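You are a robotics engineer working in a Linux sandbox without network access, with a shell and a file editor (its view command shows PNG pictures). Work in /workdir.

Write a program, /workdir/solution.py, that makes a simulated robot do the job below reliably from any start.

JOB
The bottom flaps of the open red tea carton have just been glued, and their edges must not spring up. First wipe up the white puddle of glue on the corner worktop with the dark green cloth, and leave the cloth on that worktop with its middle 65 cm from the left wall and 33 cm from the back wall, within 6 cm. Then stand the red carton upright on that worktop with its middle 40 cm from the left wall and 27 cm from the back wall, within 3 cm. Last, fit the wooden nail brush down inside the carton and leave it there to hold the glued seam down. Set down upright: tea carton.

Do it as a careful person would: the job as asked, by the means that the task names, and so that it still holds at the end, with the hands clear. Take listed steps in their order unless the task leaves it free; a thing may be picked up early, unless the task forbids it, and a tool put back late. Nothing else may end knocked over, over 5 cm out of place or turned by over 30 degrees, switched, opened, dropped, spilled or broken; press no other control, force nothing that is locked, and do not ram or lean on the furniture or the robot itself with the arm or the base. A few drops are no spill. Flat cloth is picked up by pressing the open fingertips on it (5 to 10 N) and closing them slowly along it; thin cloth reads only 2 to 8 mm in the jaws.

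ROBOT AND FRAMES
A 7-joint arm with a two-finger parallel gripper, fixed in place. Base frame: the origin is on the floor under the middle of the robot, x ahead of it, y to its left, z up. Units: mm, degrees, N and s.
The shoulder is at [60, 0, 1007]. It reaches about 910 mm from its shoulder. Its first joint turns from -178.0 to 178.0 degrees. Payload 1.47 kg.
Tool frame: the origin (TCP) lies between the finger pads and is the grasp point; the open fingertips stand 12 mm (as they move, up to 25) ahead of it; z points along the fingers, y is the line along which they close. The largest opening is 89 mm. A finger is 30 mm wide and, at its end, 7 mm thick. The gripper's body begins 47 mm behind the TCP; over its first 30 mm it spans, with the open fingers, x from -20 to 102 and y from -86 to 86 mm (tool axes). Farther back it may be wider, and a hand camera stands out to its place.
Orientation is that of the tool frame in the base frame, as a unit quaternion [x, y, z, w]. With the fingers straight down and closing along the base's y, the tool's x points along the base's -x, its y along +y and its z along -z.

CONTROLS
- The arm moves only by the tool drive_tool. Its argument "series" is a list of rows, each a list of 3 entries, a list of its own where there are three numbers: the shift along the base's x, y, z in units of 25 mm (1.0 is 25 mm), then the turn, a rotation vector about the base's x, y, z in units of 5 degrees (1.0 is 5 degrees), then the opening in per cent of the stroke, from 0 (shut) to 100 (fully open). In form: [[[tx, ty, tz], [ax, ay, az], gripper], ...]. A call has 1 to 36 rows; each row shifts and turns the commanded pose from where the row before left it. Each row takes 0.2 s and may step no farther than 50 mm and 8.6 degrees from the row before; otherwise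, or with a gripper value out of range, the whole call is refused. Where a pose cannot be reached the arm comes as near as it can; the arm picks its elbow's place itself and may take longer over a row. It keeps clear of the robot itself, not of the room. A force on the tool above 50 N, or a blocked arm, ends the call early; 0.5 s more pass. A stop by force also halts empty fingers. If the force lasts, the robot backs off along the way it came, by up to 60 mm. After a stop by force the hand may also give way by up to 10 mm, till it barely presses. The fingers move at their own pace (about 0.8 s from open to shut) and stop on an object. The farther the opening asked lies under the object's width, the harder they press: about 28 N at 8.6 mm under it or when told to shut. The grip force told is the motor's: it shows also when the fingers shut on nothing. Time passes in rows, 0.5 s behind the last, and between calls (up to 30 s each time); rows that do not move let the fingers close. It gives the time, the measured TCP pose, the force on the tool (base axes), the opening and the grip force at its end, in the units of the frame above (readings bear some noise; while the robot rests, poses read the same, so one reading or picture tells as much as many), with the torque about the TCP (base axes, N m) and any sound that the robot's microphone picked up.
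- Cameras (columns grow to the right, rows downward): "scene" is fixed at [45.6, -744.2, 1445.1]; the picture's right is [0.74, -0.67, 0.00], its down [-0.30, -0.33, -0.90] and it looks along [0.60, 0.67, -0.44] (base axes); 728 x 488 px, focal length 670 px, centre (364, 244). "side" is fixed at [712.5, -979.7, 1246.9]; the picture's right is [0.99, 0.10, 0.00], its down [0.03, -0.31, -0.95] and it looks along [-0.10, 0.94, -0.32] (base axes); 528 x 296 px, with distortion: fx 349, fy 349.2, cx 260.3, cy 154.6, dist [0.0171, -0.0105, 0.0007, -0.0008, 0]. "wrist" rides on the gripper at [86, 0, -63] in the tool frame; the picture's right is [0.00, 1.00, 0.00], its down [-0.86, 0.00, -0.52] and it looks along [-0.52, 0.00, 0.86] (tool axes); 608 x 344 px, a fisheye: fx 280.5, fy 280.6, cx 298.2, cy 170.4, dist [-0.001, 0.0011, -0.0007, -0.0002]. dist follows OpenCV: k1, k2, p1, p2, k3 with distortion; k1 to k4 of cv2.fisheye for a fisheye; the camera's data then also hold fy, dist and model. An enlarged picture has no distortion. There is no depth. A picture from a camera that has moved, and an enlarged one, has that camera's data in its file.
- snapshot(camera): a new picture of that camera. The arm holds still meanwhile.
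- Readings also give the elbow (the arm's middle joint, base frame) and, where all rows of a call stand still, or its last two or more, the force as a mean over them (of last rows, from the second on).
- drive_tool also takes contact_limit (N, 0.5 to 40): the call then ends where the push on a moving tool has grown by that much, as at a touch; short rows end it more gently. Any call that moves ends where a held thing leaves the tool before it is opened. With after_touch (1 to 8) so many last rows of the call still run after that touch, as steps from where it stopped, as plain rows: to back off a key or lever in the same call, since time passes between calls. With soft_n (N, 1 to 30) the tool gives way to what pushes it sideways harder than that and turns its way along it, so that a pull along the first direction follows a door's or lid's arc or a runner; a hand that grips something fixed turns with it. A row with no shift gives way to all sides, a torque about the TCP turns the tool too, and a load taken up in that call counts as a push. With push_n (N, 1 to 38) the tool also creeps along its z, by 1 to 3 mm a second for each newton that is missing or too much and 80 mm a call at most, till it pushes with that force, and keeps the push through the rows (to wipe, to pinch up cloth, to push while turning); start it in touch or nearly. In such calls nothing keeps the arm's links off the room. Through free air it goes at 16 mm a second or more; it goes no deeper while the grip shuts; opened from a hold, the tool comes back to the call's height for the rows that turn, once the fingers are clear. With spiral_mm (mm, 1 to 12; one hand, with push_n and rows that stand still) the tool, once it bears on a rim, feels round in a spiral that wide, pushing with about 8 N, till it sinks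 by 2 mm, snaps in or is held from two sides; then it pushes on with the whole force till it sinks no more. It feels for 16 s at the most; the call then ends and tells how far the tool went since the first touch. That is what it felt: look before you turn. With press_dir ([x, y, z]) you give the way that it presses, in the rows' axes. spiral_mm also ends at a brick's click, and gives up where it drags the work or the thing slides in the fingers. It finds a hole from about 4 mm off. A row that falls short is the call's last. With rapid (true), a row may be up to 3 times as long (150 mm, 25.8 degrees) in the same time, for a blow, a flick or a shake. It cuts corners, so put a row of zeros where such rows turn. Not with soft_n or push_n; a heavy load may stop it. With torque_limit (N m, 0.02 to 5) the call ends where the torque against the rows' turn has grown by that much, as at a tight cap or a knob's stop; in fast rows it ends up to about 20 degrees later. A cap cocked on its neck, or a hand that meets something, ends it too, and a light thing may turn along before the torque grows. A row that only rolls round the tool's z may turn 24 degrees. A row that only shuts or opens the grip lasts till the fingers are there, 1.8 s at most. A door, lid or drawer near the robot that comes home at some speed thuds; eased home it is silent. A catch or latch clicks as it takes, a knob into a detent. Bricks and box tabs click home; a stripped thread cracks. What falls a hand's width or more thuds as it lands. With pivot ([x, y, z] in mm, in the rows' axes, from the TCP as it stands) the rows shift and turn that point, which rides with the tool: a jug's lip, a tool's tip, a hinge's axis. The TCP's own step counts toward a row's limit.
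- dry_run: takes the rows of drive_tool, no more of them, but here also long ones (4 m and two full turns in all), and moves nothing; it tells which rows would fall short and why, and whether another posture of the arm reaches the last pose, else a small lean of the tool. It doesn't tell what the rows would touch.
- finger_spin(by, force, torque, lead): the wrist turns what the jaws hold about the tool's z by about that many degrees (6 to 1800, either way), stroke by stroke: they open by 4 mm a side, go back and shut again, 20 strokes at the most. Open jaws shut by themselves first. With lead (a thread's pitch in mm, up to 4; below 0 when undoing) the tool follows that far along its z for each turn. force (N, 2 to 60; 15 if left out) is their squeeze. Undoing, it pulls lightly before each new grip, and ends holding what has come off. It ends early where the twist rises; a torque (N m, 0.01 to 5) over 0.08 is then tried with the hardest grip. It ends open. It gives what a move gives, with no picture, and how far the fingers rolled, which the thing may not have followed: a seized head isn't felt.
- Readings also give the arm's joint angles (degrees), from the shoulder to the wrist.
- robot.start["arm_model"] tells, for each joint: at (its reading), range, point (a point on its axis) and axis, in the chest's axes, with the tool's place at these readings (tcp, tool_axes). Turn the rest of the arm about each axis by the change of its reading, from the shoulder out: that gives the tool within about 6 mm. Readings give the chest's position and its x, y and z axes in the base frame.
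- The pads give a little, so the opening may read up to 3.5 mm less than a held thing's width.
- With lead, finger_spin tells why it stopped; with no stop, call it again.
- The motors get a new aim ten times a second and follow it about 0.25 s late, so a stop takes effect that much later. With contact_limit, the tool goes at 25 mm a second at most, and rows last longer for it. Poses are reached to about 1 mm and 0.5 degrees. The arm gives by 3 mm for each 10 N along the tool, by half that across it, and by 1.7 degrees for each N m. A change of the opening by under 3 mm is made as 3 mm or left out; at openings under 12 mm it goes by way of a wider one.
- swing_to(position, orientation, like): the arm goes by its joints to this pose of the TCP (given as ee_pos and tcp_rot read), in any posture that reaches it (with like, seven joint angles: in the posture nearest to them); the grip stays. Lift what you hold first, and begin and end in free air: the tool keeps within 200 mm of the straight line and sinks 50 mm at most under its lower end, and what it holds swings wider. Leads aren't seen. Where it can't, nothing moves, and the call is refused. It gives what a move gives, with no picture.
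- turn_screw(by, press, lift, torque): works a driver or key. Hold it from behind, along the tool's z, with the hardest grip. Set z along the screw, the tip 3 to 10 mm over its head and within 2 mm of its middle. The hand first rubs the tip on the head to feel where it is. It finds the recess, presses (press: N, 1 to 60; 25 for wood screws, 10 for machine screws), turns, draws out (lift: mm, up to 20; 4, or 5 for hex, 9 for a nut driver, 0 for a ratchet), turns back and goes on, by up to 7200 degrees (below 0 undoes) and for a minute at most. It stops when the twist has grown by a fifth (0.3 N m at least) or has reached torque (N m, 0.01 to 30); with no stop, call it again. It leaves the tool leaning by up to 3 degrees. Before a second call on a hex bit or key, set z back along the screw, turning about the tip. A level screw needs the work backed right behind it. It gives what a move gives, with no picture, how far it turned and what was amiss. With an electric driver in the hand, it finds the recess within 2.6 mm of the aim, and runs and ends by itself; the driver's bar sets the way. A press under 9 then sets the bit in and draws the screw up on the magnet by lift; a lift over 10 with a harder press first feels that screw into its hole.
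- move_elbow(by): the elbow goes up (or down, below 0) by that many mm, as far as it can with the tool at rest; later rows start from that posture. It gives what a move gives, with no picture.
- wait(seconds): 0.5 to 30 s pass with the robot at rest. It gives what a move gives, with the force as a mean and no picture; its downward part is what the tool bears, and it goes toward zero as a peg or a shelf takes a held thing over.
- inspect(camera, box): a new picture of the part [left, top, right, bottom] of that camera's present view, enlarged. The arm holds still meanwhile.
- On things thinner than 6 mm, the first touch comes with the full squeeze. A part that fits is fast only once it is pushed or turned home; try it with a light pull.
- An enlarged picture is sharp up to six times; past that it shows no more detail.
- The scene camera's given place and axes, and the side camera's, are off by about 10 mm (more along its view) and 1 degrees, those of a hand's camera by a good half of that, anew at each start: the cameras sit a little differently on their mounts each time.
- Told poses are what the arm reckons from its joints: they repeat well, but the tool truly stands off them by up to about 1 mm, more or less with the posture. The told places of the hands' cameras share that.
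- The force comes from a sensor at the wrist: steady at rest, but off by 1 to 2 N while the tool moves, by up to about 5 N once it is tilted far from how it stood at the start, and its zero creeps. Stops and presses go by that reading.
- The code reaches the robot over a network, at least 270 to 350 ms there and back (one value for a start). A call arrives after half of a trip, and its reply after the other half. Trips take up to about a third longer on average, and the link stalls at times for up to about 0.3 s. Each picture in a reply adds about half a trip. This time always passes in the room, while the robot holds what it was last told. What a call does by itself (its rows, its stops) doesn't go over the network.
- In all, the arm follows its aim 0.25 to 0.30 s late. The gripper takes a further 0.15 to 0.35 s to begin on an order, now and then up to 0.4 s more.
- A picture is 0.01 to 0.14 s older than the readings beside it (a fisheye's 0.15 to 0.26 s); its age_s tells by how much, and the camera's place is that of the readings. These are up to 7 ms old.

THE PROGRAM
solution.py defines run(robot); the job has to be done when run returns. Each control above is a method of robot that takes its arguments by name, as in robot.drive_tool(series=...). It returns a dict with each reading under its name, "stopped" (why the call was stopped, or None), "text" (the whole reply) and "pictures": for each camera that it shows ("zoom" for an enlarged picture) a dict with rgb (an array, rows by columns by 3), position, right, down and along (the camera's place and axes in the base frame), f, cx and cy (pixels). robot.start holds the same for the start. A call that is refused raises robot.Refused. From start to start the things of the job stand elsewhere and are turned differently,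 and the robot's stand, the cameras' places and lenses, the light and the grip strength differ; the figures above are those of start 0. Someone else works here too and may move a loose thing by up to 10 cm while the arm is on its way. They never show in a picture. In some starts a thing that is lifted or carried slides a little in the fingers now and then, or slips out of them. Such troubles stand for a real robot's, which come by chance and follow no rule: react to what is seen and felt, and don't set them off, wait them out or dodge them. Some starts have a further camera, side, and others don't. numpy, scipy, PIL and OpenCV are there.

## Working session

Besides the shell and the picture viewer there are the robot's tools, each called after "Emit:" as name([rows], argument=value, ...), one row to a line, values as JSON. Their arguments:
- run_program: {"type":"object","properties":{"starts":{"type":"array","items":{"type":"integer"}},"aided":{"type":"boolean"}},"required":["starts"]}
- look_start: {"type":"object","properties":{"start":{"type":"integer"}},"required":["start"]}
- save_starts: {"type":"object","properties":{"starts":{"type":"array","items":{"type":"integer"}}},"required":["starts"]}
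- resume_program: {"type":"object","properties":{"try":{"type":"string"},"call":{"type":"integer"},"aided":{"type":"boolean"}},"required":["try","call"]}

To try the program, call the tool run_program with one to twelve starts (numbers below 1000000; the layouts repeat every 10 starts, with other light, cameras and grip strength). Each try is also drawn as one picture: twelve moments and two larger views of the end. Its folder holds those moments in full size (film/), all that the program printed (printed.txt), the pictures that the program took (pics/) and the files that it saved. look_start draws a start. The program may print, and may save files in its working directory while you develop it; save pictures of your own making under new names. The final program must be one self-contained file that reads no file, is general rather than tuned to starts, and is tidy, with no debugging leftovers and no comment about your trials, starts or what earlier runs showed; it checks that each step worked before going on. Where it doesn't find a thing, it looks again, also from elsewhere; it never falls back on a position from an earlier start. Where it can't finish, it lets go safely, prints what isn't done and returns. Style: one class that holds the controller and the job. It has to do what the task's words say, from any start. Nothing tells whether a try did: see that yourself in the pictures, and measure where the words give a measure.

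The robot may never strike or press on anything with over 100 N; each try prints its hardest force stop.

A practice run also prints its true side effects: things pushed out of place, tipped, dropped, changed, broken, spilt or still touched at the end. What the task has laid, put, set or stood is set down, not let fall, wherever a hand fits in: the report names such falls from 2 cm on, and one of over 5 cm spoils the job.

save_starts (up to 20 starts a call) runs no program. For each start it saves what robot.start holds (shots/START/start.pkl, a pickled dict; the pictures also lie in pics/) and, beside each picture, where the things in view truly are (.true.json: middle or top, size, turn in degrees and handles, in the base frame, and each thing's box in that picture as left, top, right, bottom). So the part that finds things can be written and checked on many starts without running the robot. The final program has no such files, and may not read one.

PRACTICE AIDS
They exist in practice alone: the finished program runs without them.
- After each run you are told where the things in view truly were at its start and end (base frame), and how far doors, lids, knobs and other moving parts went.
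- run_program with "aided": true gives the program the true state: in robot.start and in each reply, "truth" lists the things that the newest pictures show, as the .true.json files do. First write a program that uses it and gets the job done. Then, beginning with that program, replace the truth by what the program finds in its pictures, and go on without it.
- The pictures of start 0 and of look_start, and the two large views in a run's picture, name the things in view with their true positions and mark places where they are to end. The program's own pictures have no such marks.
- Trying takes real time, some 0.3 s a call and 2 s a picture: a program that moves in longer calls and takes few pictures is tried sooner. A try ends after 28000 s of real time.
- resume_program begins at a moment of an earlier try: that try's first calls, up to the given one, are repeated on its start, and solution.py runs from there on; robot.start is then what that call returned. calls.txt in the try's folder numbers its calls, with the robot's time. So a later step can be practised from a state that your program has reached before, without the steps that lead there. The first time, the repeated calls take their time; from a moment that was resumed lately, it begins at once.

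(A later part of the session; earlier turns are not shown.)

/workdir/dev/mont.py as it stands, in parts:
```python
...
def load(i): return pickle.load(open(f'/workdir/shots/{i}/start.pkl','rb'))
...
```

View /workdir/view/a.png

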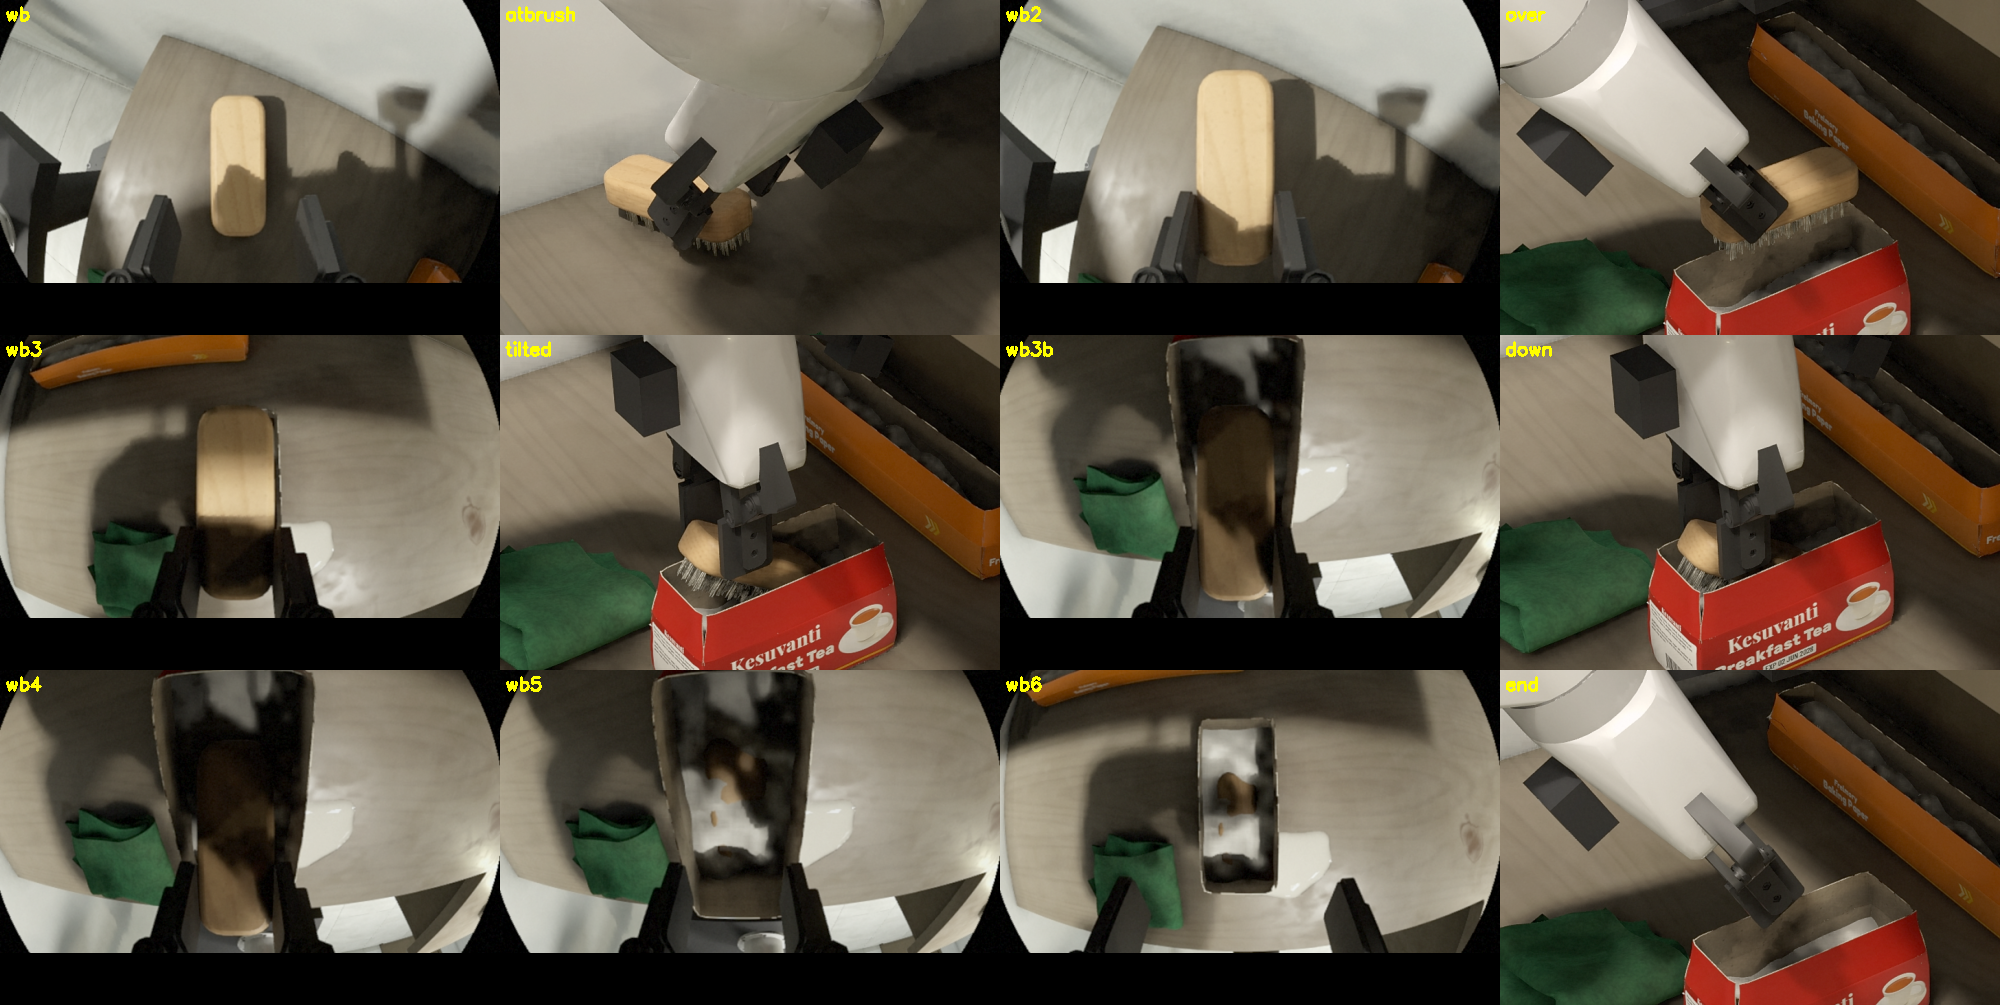

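```bash
cd /workdir; ls; ls dev runs view | head -100; cat dev/base.py; cat dev/cam.py; cat dev/room.py; cat dev/mont.py
```

```text
dev
pics
runs
shots
solution.py
start0
view
dev:
base.py
cam.py
iktest.py
mont.py
overlay.py
room.py
showlog.py

runs:
002_start2
003_start2
004_start9
005_start9
006_start9
007_start9
008_start9
009_start9
010_start9

view:
a.png
b.png
d0.png
s0.png
top.png
w0.png
import numpy as np, pickle
from scipy.spatial.transform import Rotation as Rot
class B:
    def __init__(s,robot):
        s.r=robot; s.last=robot.start; s.grip=100; s.log=[]
        s.T={}
        s.note(robot.start)
        if 'corner worktop' not in s.T or not robot.start.get('pictures'):
            s.sc=s.note(robot.snapshot(camera='scene'))['pictures']
        else: s.sc=robot.start['pictures']
        if 'scene' not in s.sc: s.sc=s.note(robot.snapshot(camera='scene'))['pictures']
        w=s.T['corner worktop']; a=np.radians(w['yaw'])
        s.Q=Rot.from_euler('z',a).as_matrix()
        s.O=np.array(w['top'])-s.Q@np.array([430,-230,0.])
    def note(s,rep):
        t=rep.get('truth')
        if t:
            if isinstance(t,dict): t=t.get('things',t)
            for k in t: s.T[k['name']]=k
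        if 'ee_pos' in rep: s.last=rep
        return rep
    def room(s,p): return s.Q.T@(np.array(p,float)-s.O)
    def pose(s): return s.room(s.last['ee_pos']), s.Q.T@Rot.from_quat(s.last['tcp_rot']).as_matrix()
    def ori(s,yaw,lean=0,leandir=-90):
        a=np.radians(yaw); R=np.array([[np.cos(a),np.sin(a),0],[np.sin(a),-np.cos(a),0],[0,0,-1]]).T
        b=np.radians(leandir); ax=np.cross([0,0,1],[np.cos(b),np.sin(b),0])
        return Rot.from_rotvec(ax*np.radians(lean)).as_matrix()@R
    def move(s,p=None,R=None,grip=None,step=30,hold=1,**kw):
        p0,R0=s.pose()
        p=p0 if p is None else np.array(p,float); R=R0 if R is None else R
        if grip is not None: s.grip=grip
        cl=s.clear(s.ik(p,R))
        if cl<6: s.save(); raise Exception(f'clearance {cl} at {p}')
        d=s.Q@(p-p0); w=s.Q@Rot.from_matrix(R@R0.T).as_rotvec(degrees=True)
        n=int(max(1,np.ceil(np.linalg.norm(d)/step),np.ceil(np.linalg.norm(w)/8)))
        rows=[[(d/n/25).tolist(),(w/n/5).tolist(),s.grip]]*n+[[[0,0,0],[0,0,0],s.grip]]*hold
        for k in range(0,len(rows),36):
            rep=s.note(s.r.drive_tool(series=rows[k:k+36],**kw))
            if rep['stopped']: break
        q,Rq=s.pose()
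        print('move cl %.0f/%.0f'%(cl,s.clear(rep['joint angles'])),np.round(p),'->',np.round(q,1),'angerr %.1f'%np.degrees(Rot.from_matrix(R@Rq.T).magnitude()),'J',rep['joint angles'],'F',rep['force'],'w',rep['grip_width'],rep['stopped'],'t',rep['t'],flush=True)
        return rep
    def snap(s,cam,tag='',box=None):
        rep=s.r.snapshot(camera=cam) if box is None else s.r.inspect(camera=cam,box=box)
        s.note(rep)
        s.log.append(dict(tag=tag,rep={k:v for k,v in rep.items()},last={k:v for k,v in s.last.items() if k!='pictures'},T=dict(s.T),O=s.O,Q=s.Q))
        return rep
    def save(s): pickle.dump(s.log,open('log.pkl','wb'))
    def proj(s,p,X):
        c=np.array([p['right'],p['down'],p['along']])@(s.O+s.Q@np.array(X)-p['position'])
        return np.array([p['cx']+p['f']*c[0]/c[2],p['cy']+p['f']*c[1]/c[2]])
    def fk(s,q):
        m=s.r.start.get('arm_model') or s.AM; R=np.eye(3); t=np.zeros(3); pts=[]
        for a,a0,p,ax in zip(q,m['at'],m['point'],m['axis']):
            pts.append(R@p+t)
            Rj=Rot.from_rotvec(np.array(ax)*np.radians(a-a0)).as_matrix()
            t=t+R@(np.array(p)-Rj@p); R=R@Rj
        c=np.array(s.last['chest position'])
        return s.room(R@m['tcp']+t+c), s.Q.T@R@np.array(m['tool_axes']).T, [s.room(p+c) for p in pts]
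    def ik(s,p,R):
        from scipy.optimize import least_squares
        d=s.O+s.Q@p-[60,0,0]; az=np.degrees(np.arctan2(d[1],d[0]))
        x=s.Q@R[:,0]; j7=(az-np.degrees(np.arctan2(x[1],x[0]))+180)%360-180
        def f(q):
            P,Rr,_=s.fk(q); return np.r_[P-p,3*Rot.from_matrix(Rr@R.T).as_rotvec(degrees=True),0.3*q[2]]
        return least_squares(f,[az,0,0,100,0,80,j7]).x
    def swing(s,p,R):
        q=s.ik(np.array(p,float),R)
        rep=s.note(s.r.swing_to(position=(s.O+s.Q@p).tolist(),orientation=Rot.from_matrix(s.Q@R).as_quat().tolist(),like=q.tolist()))
        print('swing',p,np.round(q),rep['joint angles'],np.round(s.pose()[0],1),rep['stopped'],rep['t'])
    def rows(s,steps,**kw):
        rows=[[(s.Q@np.array(d[:3],float)/25).tolist(),[0,0,0],d[3] if len(d)>3 else s.grip] for d in steps]
        s.grip=rows[-1][2]
        rep=s.note(s.r.drive_tool(series=rows,**kw))
        print('rows',kw,np.round(s.pose()[0],1),'F',rep['force'],'M',rep['moment'],'w',rep['grip_width'],rep['gripper_force'],(rep['stopped'] or '')[:70],rep['t'],[ (k,v) for k,v in rep.items() if not k.startswith('stopped') and k not in ('stopped','text','t','ee_pos','tcp_rot','force','moment','grip_width','gripper_force','joint angles','elbow',"joints allow a turn about the tool's z of",'chest position','chest axes','truth','pictures')],flush=True)
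        return rep
    def zoom(s,tag,X=None,h=90,cam='scene'):
        c=s.proj(s.sc[cam],s.pose()[0] if X is None else X); s.snap(cam,tag,[int(c[0]-h*1.5),int(c[1]-h),int(c[0]+h*1.5),int(c[1]+h)])
    def tr(s,n):
        t=s.T[n]; print('TRUTH',n,np.round(s.room(t['centre']),1),{k:v for k,v in t.items() if k in('yaw','tilt','foot_top_z','top_z','lies_open')}); return s.room(t['centre'])
    def clear(s,q):
        m=s.r.start.get('arm_model') or s.AM; R=np.eye(3); t=np.array([0,0,1007.]); F=[]
        for a,a0,p,ax in zip(q,m['at'],m['point'],m['axis']):
            F.append((s.room(R@p+t),s.Q.T@R@ax))
            Rj=Rot.from_rotvec(np.array(ax)*np.radians(a-a0)).as_matrix()
            t=t+R@(np.array(p)-Rj@p); R=R@Rj
        W,a5=F[4]; a6=F[5][1]; fl,a7=F[6]; B=[]
        for d in np.arange(150,345,15): B.append((W-a5*d,50))
        for d,o,r in [(135,10,46),(120,20,42),(105,30,40),(90,40,38),(60,52,36),(30,58,36),(0,58,38)]: B.append((W-a5*d-a6*o,r))
        top=fl-97*a7
        for k in (0,.5,1): B.append((W+(top-W)*k,44))
        for d in (25,50,75,100): B.append((top+a7*d,42))
        return min(min(np.hypot(max(0,-P[1]-425),max(0,460-P[2]))-r,P[0]-r) for P,r in B)
import numpy as np,cv2,pickle,sys
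sys.path.insert(0,'/workdir/dev')
from room import *
from mont import load,mont
def R_(p): return np.array([p['right'],p['down'],p['along']],float)
def project(p,X):
    X=np.asarray(X,float); c=(X-np.array(p['position']))@R_(p).T
    f=p['f']; fy=p.get('fy',f); m=p.get('model')
    if m=='fisheye':
        r=np.hypot(c[...,0],c[...,1])+1e-9; th=np.arctan2(r,c[...,2]); k=p['dist']; t2=th*th
        d=th*(1+t2*(k[0]+t2*(k[1]+t2*(k[2]+t2*k[3]))))/r
        x,y=c[...,0]*d,c[...,1]*d
    else:
        z=np.maximum(c[...,2],1e-3); x,y=c[...,0]/z,c[...,1]/z
        if m=='radial':
            k1,k2,p1,p2,k3=p['dist']; r2=np.minimum(x*x+y*y,2); s=1+r2*(k1+r2*(k2+r2*k3))
            x,y=x*s+2*p1*x*y+p2*(r2+2*x*x),y*s+p1*(r2+2*y*y)+2*p2*x*y
    return np.stack([f*x+p['cx'],fy*y+p['cy']],-1)
def ray(p,px):
    px=np.asarray(px,float); f=p['f']; fy=p.get('fy',f)
    x=(px[...,0]-p['cx'])/f; y=(px[...,1]-p['cy'])/fy
    if p.get('model')=='fisheye':
        d=np.hypot(x,y)+1e-9; th=d.copy(); k=p['dist']
        for _ in range(4):
            t2=th*th; th=d/(1+t2*(k[0]+t2*(k[1]+t2*(k[2]+t2*k[3]))))
        c=np.stack([x/d*np.sin(th),y/d*np.sin(th),np.cos(th)],-1)
    else:
        c=np.stack([x,y,np.ones_like(x)],-1); c/=np.linalg.norm(c,axis=-1,keepdims=True)
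    return c@R_(p)
def roomcam(i,cam):
    # frame: x = v towards wall negative... returns camera in (u,v,h) (left-handed is harmless here)
    p=dict(load(i)['pictures'][cam]); O,U,V=frame(truth(i)); M=np.array([U,V,[0,0,1]])
    p['position']=M@(p['position']-O)
    for k in('right','down','along'): p[k]=M@p[k]
    return p
def tri(obs):
    A=np.zeros((3,3)); b=np.zeros(3)
    for p,px in obs:
        d=ray(p,px); P=np.eye(3)-np.outer(d,d); A+=P; b+=P@p['position']
    X=np.linalg.solve(A,b)
    return X,[np.round(project(p,X)-px,1).tolist() for p,px in obs]
def plane(p,px,z=0):
    d=ray(p,px); o=np.array(p['position']); return o+d*((z-o[2])/d[...,2])[...,None]
import pickle,json,numpy as np,glob
def truth(i):
    T={}
    for f in glob.glob(f'/workdir/shots/{i}/pics/*.true.json'):
        for t in json.load(open(f))['things']: T[t['name']]=t
    return T
def frame(T):
    w=T['corner worktop']; a=np.radians(w['yaw'])
    U=np.array([np.cos(a),np.sin(a),0]); # away from left wall
    V=np.array([np.sin(a),-np.cos(a),0]) # away from back wall
    O=np.array(w['top'])-430*U-230*V
    return O,U,V
if __name__=='__main__':
  for i in range(20):
    s=pickle.load(open(f'/workdir/shots/{i}/start.pkl','rb')); T=truth(i); O,U,V=frame(T)
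    r=lambda p:np.round([(np.array(p)-O)@U,(np.array(p)-O)@V,p[2]-850]).astype(int).tolist()
    y=T['corner worktop']['yaw']
    print(i,'yaw',y,'sh',r([60,0,1007]),'tcp',r(s['ee_pos']),'cloth',r(T['dark green cloth']['centre']),'box',r(T['tea box']['centre']),T['tea box']['yaw']-y,'brush',r(T['nail brush']['centre']),(T['nail brush']['yaw']-y)%180,'cam',r(s['pictures']['scene']['position']),'side',r(s['pictures']['side']['position']) if 'side' in s['pictures'] else None,[k for k in T if k not in('dark green cloth','tea box','nail brush','corner worktop')])
    print('     ',s['joint angles'], s['chest position'])
import pickle,sys,numpy as np,cv2
def load(i): return pickle.load(open(f'/workdir/shots/{i}/start.pkl','rb'))
def mont(ims,cols):
    h=max(i.shape[0] for i in ims); w=max(i.shape[1] for i in ims)
    rows=(len(ims)+cols-1)//cols
    o=np.zeros((rows*h,cols*w,3),np.uint8)
    for k,i in enumerate(ims):
        r,c=divmod(k,cols); o[r*h:r*h+i.shape[0],c*w:c*w+i.shape[1]]=i
    return o
if __name__=='__main__':
    cam=sys.argv[1]; ids=[int(a) for a in sys.argv[3:]]
    ims=[]
    for i in ids:
        im=load(i)['pictures'][cam]['rgb'][:,:,::-1].copy()
        cv2.putText(im,str(i),(5,25),0,0.9,(0,255,255),2); ims.append(im)
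    cv2.imwrite(sys.argv[2],mont(ims,3 if len(ims)>4 else 2))
```

```bash
cd /workdir; cat solution.py | tail -150; cat dev/overlay.py; cat dev/iktest.py; cat dev/showlog.py
```

```text
import numpy as np, pickle
from scipy.spatial.transform import Rotation as Rot
class B:
    def __init__(s,robot):
        s.r=robot; s.last=robot.start; s.grip=100; s.log=[]
        s.T={}
        s.note(robot.start)
        if 'corner worktop' not in s.T or not robot.start.get('pictures'):
            s.sc=s.note(robot.snapshot(camera='scene'))['pictures']
        else: s.sc=robot.start['pictures']
        if 'scene' not in s.sc: s.sc=s.note(robot.snapshot(camera='scene'))['pictures']
        w=s.T['corner worktop']; a=np.radians(w['yaw'])
        s.Q=Rot.from_euler('z',a).as_matrix()
        s.O=np.array(w['top'])-s.Q@np.array([430,-230,0.])
    def note(s,rep):
        t=rep.get('truth')
        if t:
            if isinstance(t,dict): t=t.get('things',t)
            for k in t: s.T[k['name']]=k
        if 'ee_pos' in rep: s.last=rep
        return rep
    def room(s,p): return s.Q.T@(np.array(p,float)-s.O)
    def pose(s): return s.room(s.last['ee_pos']), s.Q.T@Rot.from_quat(s.last['tcp_rot']).as_matrix()
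    def ori(s,yaw,lean=0,leandir=-90):
        a=np.radians(yaw); R=np.array([[np.cos(a),np.sin(a),0],[np.sin(a),-np.cos(a),0],[0,0,-1]]).T
        b=np.radians(leandir); ax=np.cross([0,0,1],[np.cos(b),np.sin(b),0])
        return Rot.from_rotvec(ax*np.radians(lean)).as_matrix()@R
    def move(s,p=None,R=None,grip=None,step=30,hold=1,**kw):
        p0,R0=s.pose()
        p=p0 if p is None else np.array(p,float); R=R0 if R is None else R
        if grip is not None: s.grip=grip
        cl=s.clear(s.ik(p,R))
        if cl<6: s.save(); raise Exception(f'clearance {cl} at {p}')
        d=s.Q@(p-p0); w=s.Q@Rot.from_matrix(R@R0.T).as_rotvec(degrees=True)
        n=int(max(1,np.ceil(np.linalg.norm(d)/step),np.ceil(np.linalg.norm(w)/8)))
        rows=[[(d/n/25).tolist(),(w/n/5).tolist(),s.grip]]*n+[[[0,0,0],[0,0,0],s.grip]]*hold
        for k in range(0,len(rows),36):
            rep=s.note(s.r.drive_tool(series=rows[k:k+36],**kw))
            if rep['stopped']: break
        q,Rq=s.pose()
        print('move cl %.0f/%.0f'%(cl,s.clear(rep['joint angles'])),np.round(p),'->',np.round(q,1),'angerr %.1f'%np.degrees(Rot.from_matrix(R@Rq.T).magnitude()),'J',rep['joint angles'],'F',rep['force'],'w',rep['grip_width'],rep['stopped'],'t',rep['t'],flush=True)
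        return rep
    def snap(s,cam,tag='',box=None):
        rep=s.r.snapshot(camera=cam) if box is None else s.r.inspect(camera=cam,box=box)
        s.note(rep)
        s.log.append(dict(tag=tag,rep={k:v for k,v in rep.items()},last={k:v for k,v in s.last.items() if k!='pictures'},T=dict(s.T),O=s.O,Q=s.Q))
        return rep
    def save(s): pickle.dump(s.log,open('log.pkl','wb'))
    def proj(s,p,X):
        c=np.array([p['right'],p['down'],p['along']])@(s.O+s.Q@np.array(X)-p['position'])
        return np.array([p['cx']+p['f']*c[0]/c[2],p['cy']+p['f']*c[1]/c[2]])
    def fk(s,q):
        m=s.r.start.get('arm_model') or s.AM; R=np.eye(3); t=np.zeros(3); pts=[]
        for a,a0,p,ax in zip(q,m['at'],m['point'],m['axis']):
            pts.append(R@p+t)
            Rj=Rot.from_rotvec(np.array(ax)*np.radians(a-a0)).as_matrix()
            t=t+R@(np.array(p)-Rj@p); R=R@Rj
        c=np.array(s.last['chest position'])
        return s.room(R@m['tcp']+t+c), s.Q.T@R@np.array(m['tool_axes']).T, [s.room(p+c) for p in pts]
    def ik(s,p,R):
        from scipy.optimize import least_squares
        d=s.O+s.Q@p-[60,0,0]; az=np.degrees(np.arctan2(d[1],d[0]))
        x=s.Q@R[:,0]; j7=(az-np.degrees(np.arctan2(x[1],x[0]))+180)%360-180
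        def f(q):
            P,Rr,_=s.fk(q); return np.r_[P-p,3*Rot.from_matrix(Rr@R.T).as_rotvec(degrees=True),0.3*q[2]]
        return least_squares(f,[az,0,0,100,0,80,j7]).x
    def swing(s,p,R):
        q=s.ik(np.array(p,float),R)
        rep=s.note(s.r.swing_to(position=(s.O+s.Q@p).tolist(),orientation=Rot.from_matrix(s.Q@R).as_quat().tolist(),like=q.tolist()))
        print('swing',p,np.round(q),rep['joint angles'],np.round(s.pose()[0],1),rep['stopped'],rep['t'])
    def rows(s,steps,**kw):
        rows=[[(s.Q@np.array(d[:3],float)/25).tolist(),[0,0,0],d[3] if len(d)>3 else s.grip] for d in steps]
        s.grip=rows[-1][2]
        rep=s.note(s.r.drive_tool(series=rows,**kw))
        print('rows',kw,np.round(s.pose()[0],1),'F',rep['force'],'M',rep['moment'],'w',rep['grip_width'],rep['gripper_force'],(rep['stopped'] or '')[:70],rep['t'],[ (k,v) for k,v in rep.items() if not k.startswith('stopped') and k not in ('stopped','text','t','ee_pos','tcp_rot','force','moment','grip_width','gripper_force','joint angles','elbow',"joints allow a turn about the tool's z of",'chest position','chest axes','truth','pictures')],flush=True)
        return rep
    def zoom(s,tag,X=None,h=90,cam='scene'):
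        c=s.proj(s.sc[cam],s.pose()[0] if X is None else X); s.snap(cam,tag,[int(c[0]-h*1.5),int(c[1]-h),int(c[0]+h*1.5),int(c[1]+h)])
    def tr(s,n):
        t=s.T[n]; print('TRUTH',n,np.round(s.room(t['centre']),1),{k:v for k,v in t.items() if k in('yaw','tilt','foot_top_z','top_z','lies_open')}); return s.room(t['centre'])
    def clear(s,q):
        m=s.r.start.get('arm_model') or s.AM; R=np.eye(3); t=np.array([0,0,1007.]); F=[]
        for a,a0,p,ax in zip(q,m['at'],m['point'],m['axis']):
            F.append((s.room(R@p+t),s.Q.T@R@ax))
            Rj=Rot.from_rotvec(np.array(ax)*np.radians(a-a0)).as_matrix()
            t=t+R@(np.array(p)-Rj@p); R=R@Rj
        W,a5=F[4]; a6=F[5][1]; fl,a7=F[6]; B=[]
        for d in np.arange(150,345,15): B.append((W-a5*d,50))
        for d,o,r in [(135,10,46),(120,20,42),(105,30,40),(90,40,38),(60,52,36),(30,58,36),(0,58,38)]: B.append((W-a5*d-a6*o,r))
        top=fl-97*a7
        for k in (0,.5,1): B.append((W+(top-W)*k,44))
        for d in (25,50,75,100): B.append((top+a7*d,42))
        return min(min(np.hypot(max(0,-P[1]-425),max(0,460-P[2]))-r,P[0]-r) for P,r in B)

def run(robot):
    b=B(robot); c=b.tr('tea box')
    b.move([400,-430,200],b.ori(90,40),grip=65)
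    b.swing([420,-430,200],b.ori(90,40))
    n=b.tr('nail brush'); a=(b.T['nail brush']['yaw']+90)%180; ax=np.array([np.cos(np.radians(a)),np.sin(np.radians(a)),0])
    R=b.ori(a+180,35,a)
    b.swing([260,-380,130],b.ori(a+150,35,a-30))
    G=lambda n:n+27.5*ax+[0,0,17]-13*R[:,2]
    b.move(G(n)+[0,0,45],R); b.snap('wrist','wb'); n=b.tr('nail brush')
    b.move(G(n),step=8); b.zoom('atbrush',h=50); b.snap('wrist','wb1')
    b.rows([[0,0,0,g] for g in np.linspace(60,25,8)]+[[0,0,0,25]]*3)
    b.rows([[0,0,5]]*6+[[0,0,0]]*4); b.zoom('lifted',h=50); b.tr('nail brush'); b.snap('wrist','wb2')
    b.move([260,-380,90],b.ori(a+150,35,a-30))
    b.move([300,-400,150],b.ori(90,35))
    c=b.tr('tea box')
    b.move([c[0],c[1]-38,145],b.ori(90,35),step=15); b.zoom('over',h=60); b.snap('wrist','wb3'); b.tr('nail brush')
    b.move([c[0],c[1]-32,135],b.ori(90,20),step=15); b.tr('nail brush')
    b.move([c[0],c[1]-30,120],b.ori(90,0),step=15); b.zoom('tilted',h=60); b.snap('wrist','wb3b'); b.tr('nail brush')
    b.rows([[0,0,-3]]*5,contact_limit=2); b.zoom('down',h=60); b.snap('wrist','wb4'); b.tr('nail brush'); b.tr('tea box')
    b.rows([[0,0,0,50]]*4);b.snap('wrist','wb5');b.tr('nail brush')
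    b.rows([[0,-5,3]]*4+[[0,0,0]]); b.tr('tea box')
    b.move([400,-310,150],b.ori(90,30),grip=100); b.snap('wrist','wb6'); b.zoom('end',h=60); b.tr('nail brush')
    b.save()
import sys,types; sys.path.insert(0,'/workdir/dev')
from cam import *
from scipy.spatial.transform import Rotation as Rot
def frames(m,q,chest):
    R=np.eye(3); t=np.array(chest,float); out=[]
    for a,a0,p,ax in zip(q,m['at'],m['point'],m['axis']):
        out.append((R@p+t,R@ax))
        Rj=Rot.from_rotvec(np.array(ax)*np.radians(a-a0)).as_matrix()
        t=t+R@(np.array(p)-Rj@p); R=R@Rj
    return out,R@m['tcp']+t,R@np.array(m['tool_axes']).T
def balls(m,q,chest):
    F,tcp,R=frames(m,q,chest); W,a5=F[4]; a6=F[5][1]; fl,a7=F[6]; E,a4=F[3]; B=[]
    for d in np.arange(150,345,30): B.append((W-a5*d,50,0))
    for d,s,r in [(120,20,42),(90,40,38),(60,52,36),(30,58,36),(0,58,38)]: B.append((W-a5*d-a6*s*SG,r,1))
    top=fl-97*a7
    for k in (0,.5,1): B.append((W+(top-W)*k,42,2))
    for d in (25,50,75,100): B.append((top+a7*d,42,2))
    B.append((E,60,0))
    return B,tcp,R
SG=1
if __name__=='__main__':
    ims=[]
    for i,c in [(1,'scene'),(4,'scene'),(7,'side'),(9,'side'),(1,'side'),(3,'side')]:
        s=load(i); p=s['pictures'][c]; B,tcp,R=balls(s['arm_model'],s['joint angles'],s['chest position'])
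        K=3; im=cv2.resize(p['rgb'][:,:,::-1],None,fx=K,fy=K,interpolation=cv2.INTER_CUBIC)
        for X,r,k in B:
            u=project(p,X); rr=np.linalg.norm(project(p,X+r*np.cross(X-p['position'],[0,0,1])/np.linalg.norm(np.cross(X-p['position'],[0,0,1])))-u)
            cv2.circle(im,tuple((u*K).astype(int)),int(rr*K),[(0,0,255),(0,200,0),(255,0,0)][k],1)
        cv2.circle(im,tuple((project(p,tcp)*K).astype(int)),3,(0,255,255),-1)
        u=(project(p,B[8][0])*K).astype(int); x=max(0,u[0]-280); y=max(0,u[1]-130); ims.append(im[y:y+450,x:x+520])
    cv2.imwrite('view/a.png',mont(ims,3))
    s=load(9); O,U,V=frame(truth(9))
    for q in ([-5.6,1.9,11.4,112.8,-0.8,66.4,96.7],[-5.0, 2.9, 14.1, 112.2, -1.2, 66.3, 100.1]):
      for X,r,k in balls(s['arm_model'],q,s['chest position'])[0][:13]:
        P=np.array([(X-O)@U,(X-O)@V,X[2]-850]); print(P.round(),r,round(np.hypot(max(0,P[1]-425),460-P[2])-r),end='; ')
      print()
import sys,re,pickle,numpy as np; sys.path.insert(0,'dev')
from scipy.spatial.transform import Rotation as Rot
from overlay import frames
def test(run,st,W,bias):
    m=pickle.load(open(f'shots/{st}/start.pkl','rb'))['arm_model']
    J=[]; 
    for l in open(run+'/printed.txt'):
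        if l.startswith('move'): J.append(np.array(eval(re.search(r'J (\[.*?\])',l).group(1))))
        elif l.startswith('rows'): J.append(None)
    out=[]
    for a,b in zip(J,J[1:]):
        if a is None or b is None or np.abs(a-b).max()<5: continue
        _,p0,R0=frames(m,a,[0,0,0]); _,p1,R1=frames(m,b,[0,0,0]); q=a.copy(); w=Rot.from_matrix(R1@R0.T).as_rotvec(); n=20
        for k in list(range(1,n+1))+[n,n]:
            F,p,R=frames(m,q,[0,0,0]); Jc=np.array([np.r_[np.cross(ax,p-o),ax*300] for o,ax in F]).T
            e=np.r_[p0+(p1-p0)*k/n-p,300*Rot.from_matrix(Rot.from_rotvec(w*k/n).as_matrix()@R0@R.T).as_rotvec()]
            q=q+np.degrees(W*(np.linalg.pinv(Jc*W)@e))
        out.append((b[2]-a[2],q[2]-a[2],a[2],a[1]))
    return np.array(out)
for run,st in (('runs/003_start2',2),('runs/009_start9',9)):
    print(np.round(test(run,st,np.ones(7),0)).astype(int).T)
import pickle,sys,cv2,numpy as np
sys.path.insert(0,'/workdir/dev')
from mont import mont
L=pickle.load(open(sys.argv[1]+'/log.pkl','rb')); tags=sys.argv[4:]; cols=int(sys.argv[3])
ims=[]
for l in L:
    if l['tag'] in tags or not tags:
        for c,p in l['rep']['pictures'].items():
            im=(255*(p['rgb'][:,:,::-1]/255.)**0.7).astype(np.uint8); k=min(500/im.shape[1],340/im.shape[0]); im=cv2.resize(im,None,fx=k,fy=k,interpolation=cv2.INTER_AREA); cv2.putText(im,l['tag'],(5,20),0,0.6,(0,255,255),2); ims.append(im)
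cv2.imwrite(sys.argv[2],mont(ims,cols))
```

```bash
cd /workdir; python dev/mont.py wrist view/a.png 0 1 2 3 4 5 6 7 8 9 10 11; python dev/mont.py scene view/b.png 0 1 2 3 4 5 6 7 8; python -c "
import pickle
s=pickle.load(open('shots/0/start.pkl','rb'))
print(s.keys()); print(s['arm_model']); 
for k,p in s['pictures'].items(): print(k,{a:b for a,b in p.items() if a!='rgb'})
"; cat shots/0/pics/*wrist.true.json
```

```text
dict_keys(['stopped', 'text', 't', 'ee_pos', 'tcp_rot', 'force', 'moment', 'grip_width', 'gripper_force', 'joint angles', 'elbow', 'chest position', 'chest axes', 'pictures', 'arm_model'])
{'at': [-39.95, -10.7, 4.39, 88.13, 0.87, 102.51, 144.58], 'range': [[-175.0, 175.0], [-116.0, 118.0], [-175.0, 175.0], [-3.0, 181.0], [-175.0, 175.0], [-95.0, 178.0], [-175.0, 175.0]], 'point': [[60.0, 0.0, 0.0], [60.0, 0.0, 0.0], [18.3, 34.9, 287.9], [60.3, 5.0, 297.6], [319.6, -178.3, 447.6], [319.6, -178.3, 447.6], [381.6, -222.4, 350.7]], 'axis': [[0.0, 0.0, 1.0], [0.6422, 0.7666, 0.0], [-0.1423, 0.1192, 0.9826], [0.5826, 0.8126, -0.0142], [0.7951, -0.5663, 0.2171], [0.58, 0.8146, 0.0006], [0.0007, 0.0002, -1.0]], 'slides': [False, False, False, False, False, False, False], 'tcp': [381.7, -222.3, 200.9], 'tool_axes': [[-1.0, 0.0005, -0.0007], [0.0005, 1.0, 0.0002], [0.0007, 0.0002, -1.0]]}
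scene {'position': array([  45.6, -744.2, 1445.1]), 'right': array([ 0.7415, -0.671 ,  0.    ]), 'down': array([-0.2965, -0.3277, -0.8971]), 'along': array([ 0.6019,  0.6652, -0.4419]), 'f': 670.4, 'cx': 364.0, 'cy': 244.0, 'age_s': 0.044}
wrist {'position': array([ 295.2, -223.5, 1270. ]), 'right': array([ 8.e-04,  1.e+00, -9.e-04]), 'down': array([ 8.555e-01, -3.000e-04,  5.179e-01]), 'along': array([ 0.5179, -0.0011, -0.8555]), 'f': 280.5, 'cx': 298.2, 'cy': 170.4, 'fy': 280.6, 'dist': array([-0.001 ,  0.0011, -0.0007, -0.0002]), 'model': 'fisheye', 'age_s': 0.256}
side {'position': array([ 712.5, -979.7, 1246.9]), 'right': array([0.9949, 0.1004, 0.    ]), 'down': array([ 0.0317, -0.3145, -0.9487]), 'along': array([-0.0953,  0.9439, -0.3161]), 'f': 349.0, 'cx': 260.3, 'cy': 154.6, 'fy': 349.2, 'dist': array([ 0.0171, -0.0105,  0.0007, -0.0008,  0.    ]), 'model': 'radial', 'age_s': 0.042}
{"time_s": 0.0, "things": [{"name": "dark green cloth", "centre": [552.0, 113.0, 863.0], "corners": [[604.0, 65.0, 862.0], [598.0, 173.0, 855.0], [488.0, 160.0, 856.0], [512.0, 60.0, 864.0]], "top_z": 882.0, "own_corners": [[598.0, 173.0, 855.0], [588.0, 162.0, 861.0], [612.0, 145.0, 855.0], [555.0, 180.0, 864.0]], "lies_open": 0.29, "box": [442, 145, 498, 206]}, {"name": "corner worktop", "top": [675.0, -35.0, 850.0], "size": [820.0, 380.0], "yaw": -90.0}, {"name": "tea box", "centre": [735.0, 176.0, 889.0], "size": [140.0, 66.0, 78.0], "yaw": -90.0, "tilt": 0, "foot_top_z": [850.0, 928.0], "box": [437, 224, 505, 277]}, {"name": "nail brush", "centre": [583.0, 296.0, 867.0], "size": [95.0, 36.0, 34.0], "yaw": 21.0, "tilt": 0, "foot_top_z": [850.0, 884.0], "box": [517, 169, 537, 210]}]}
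```

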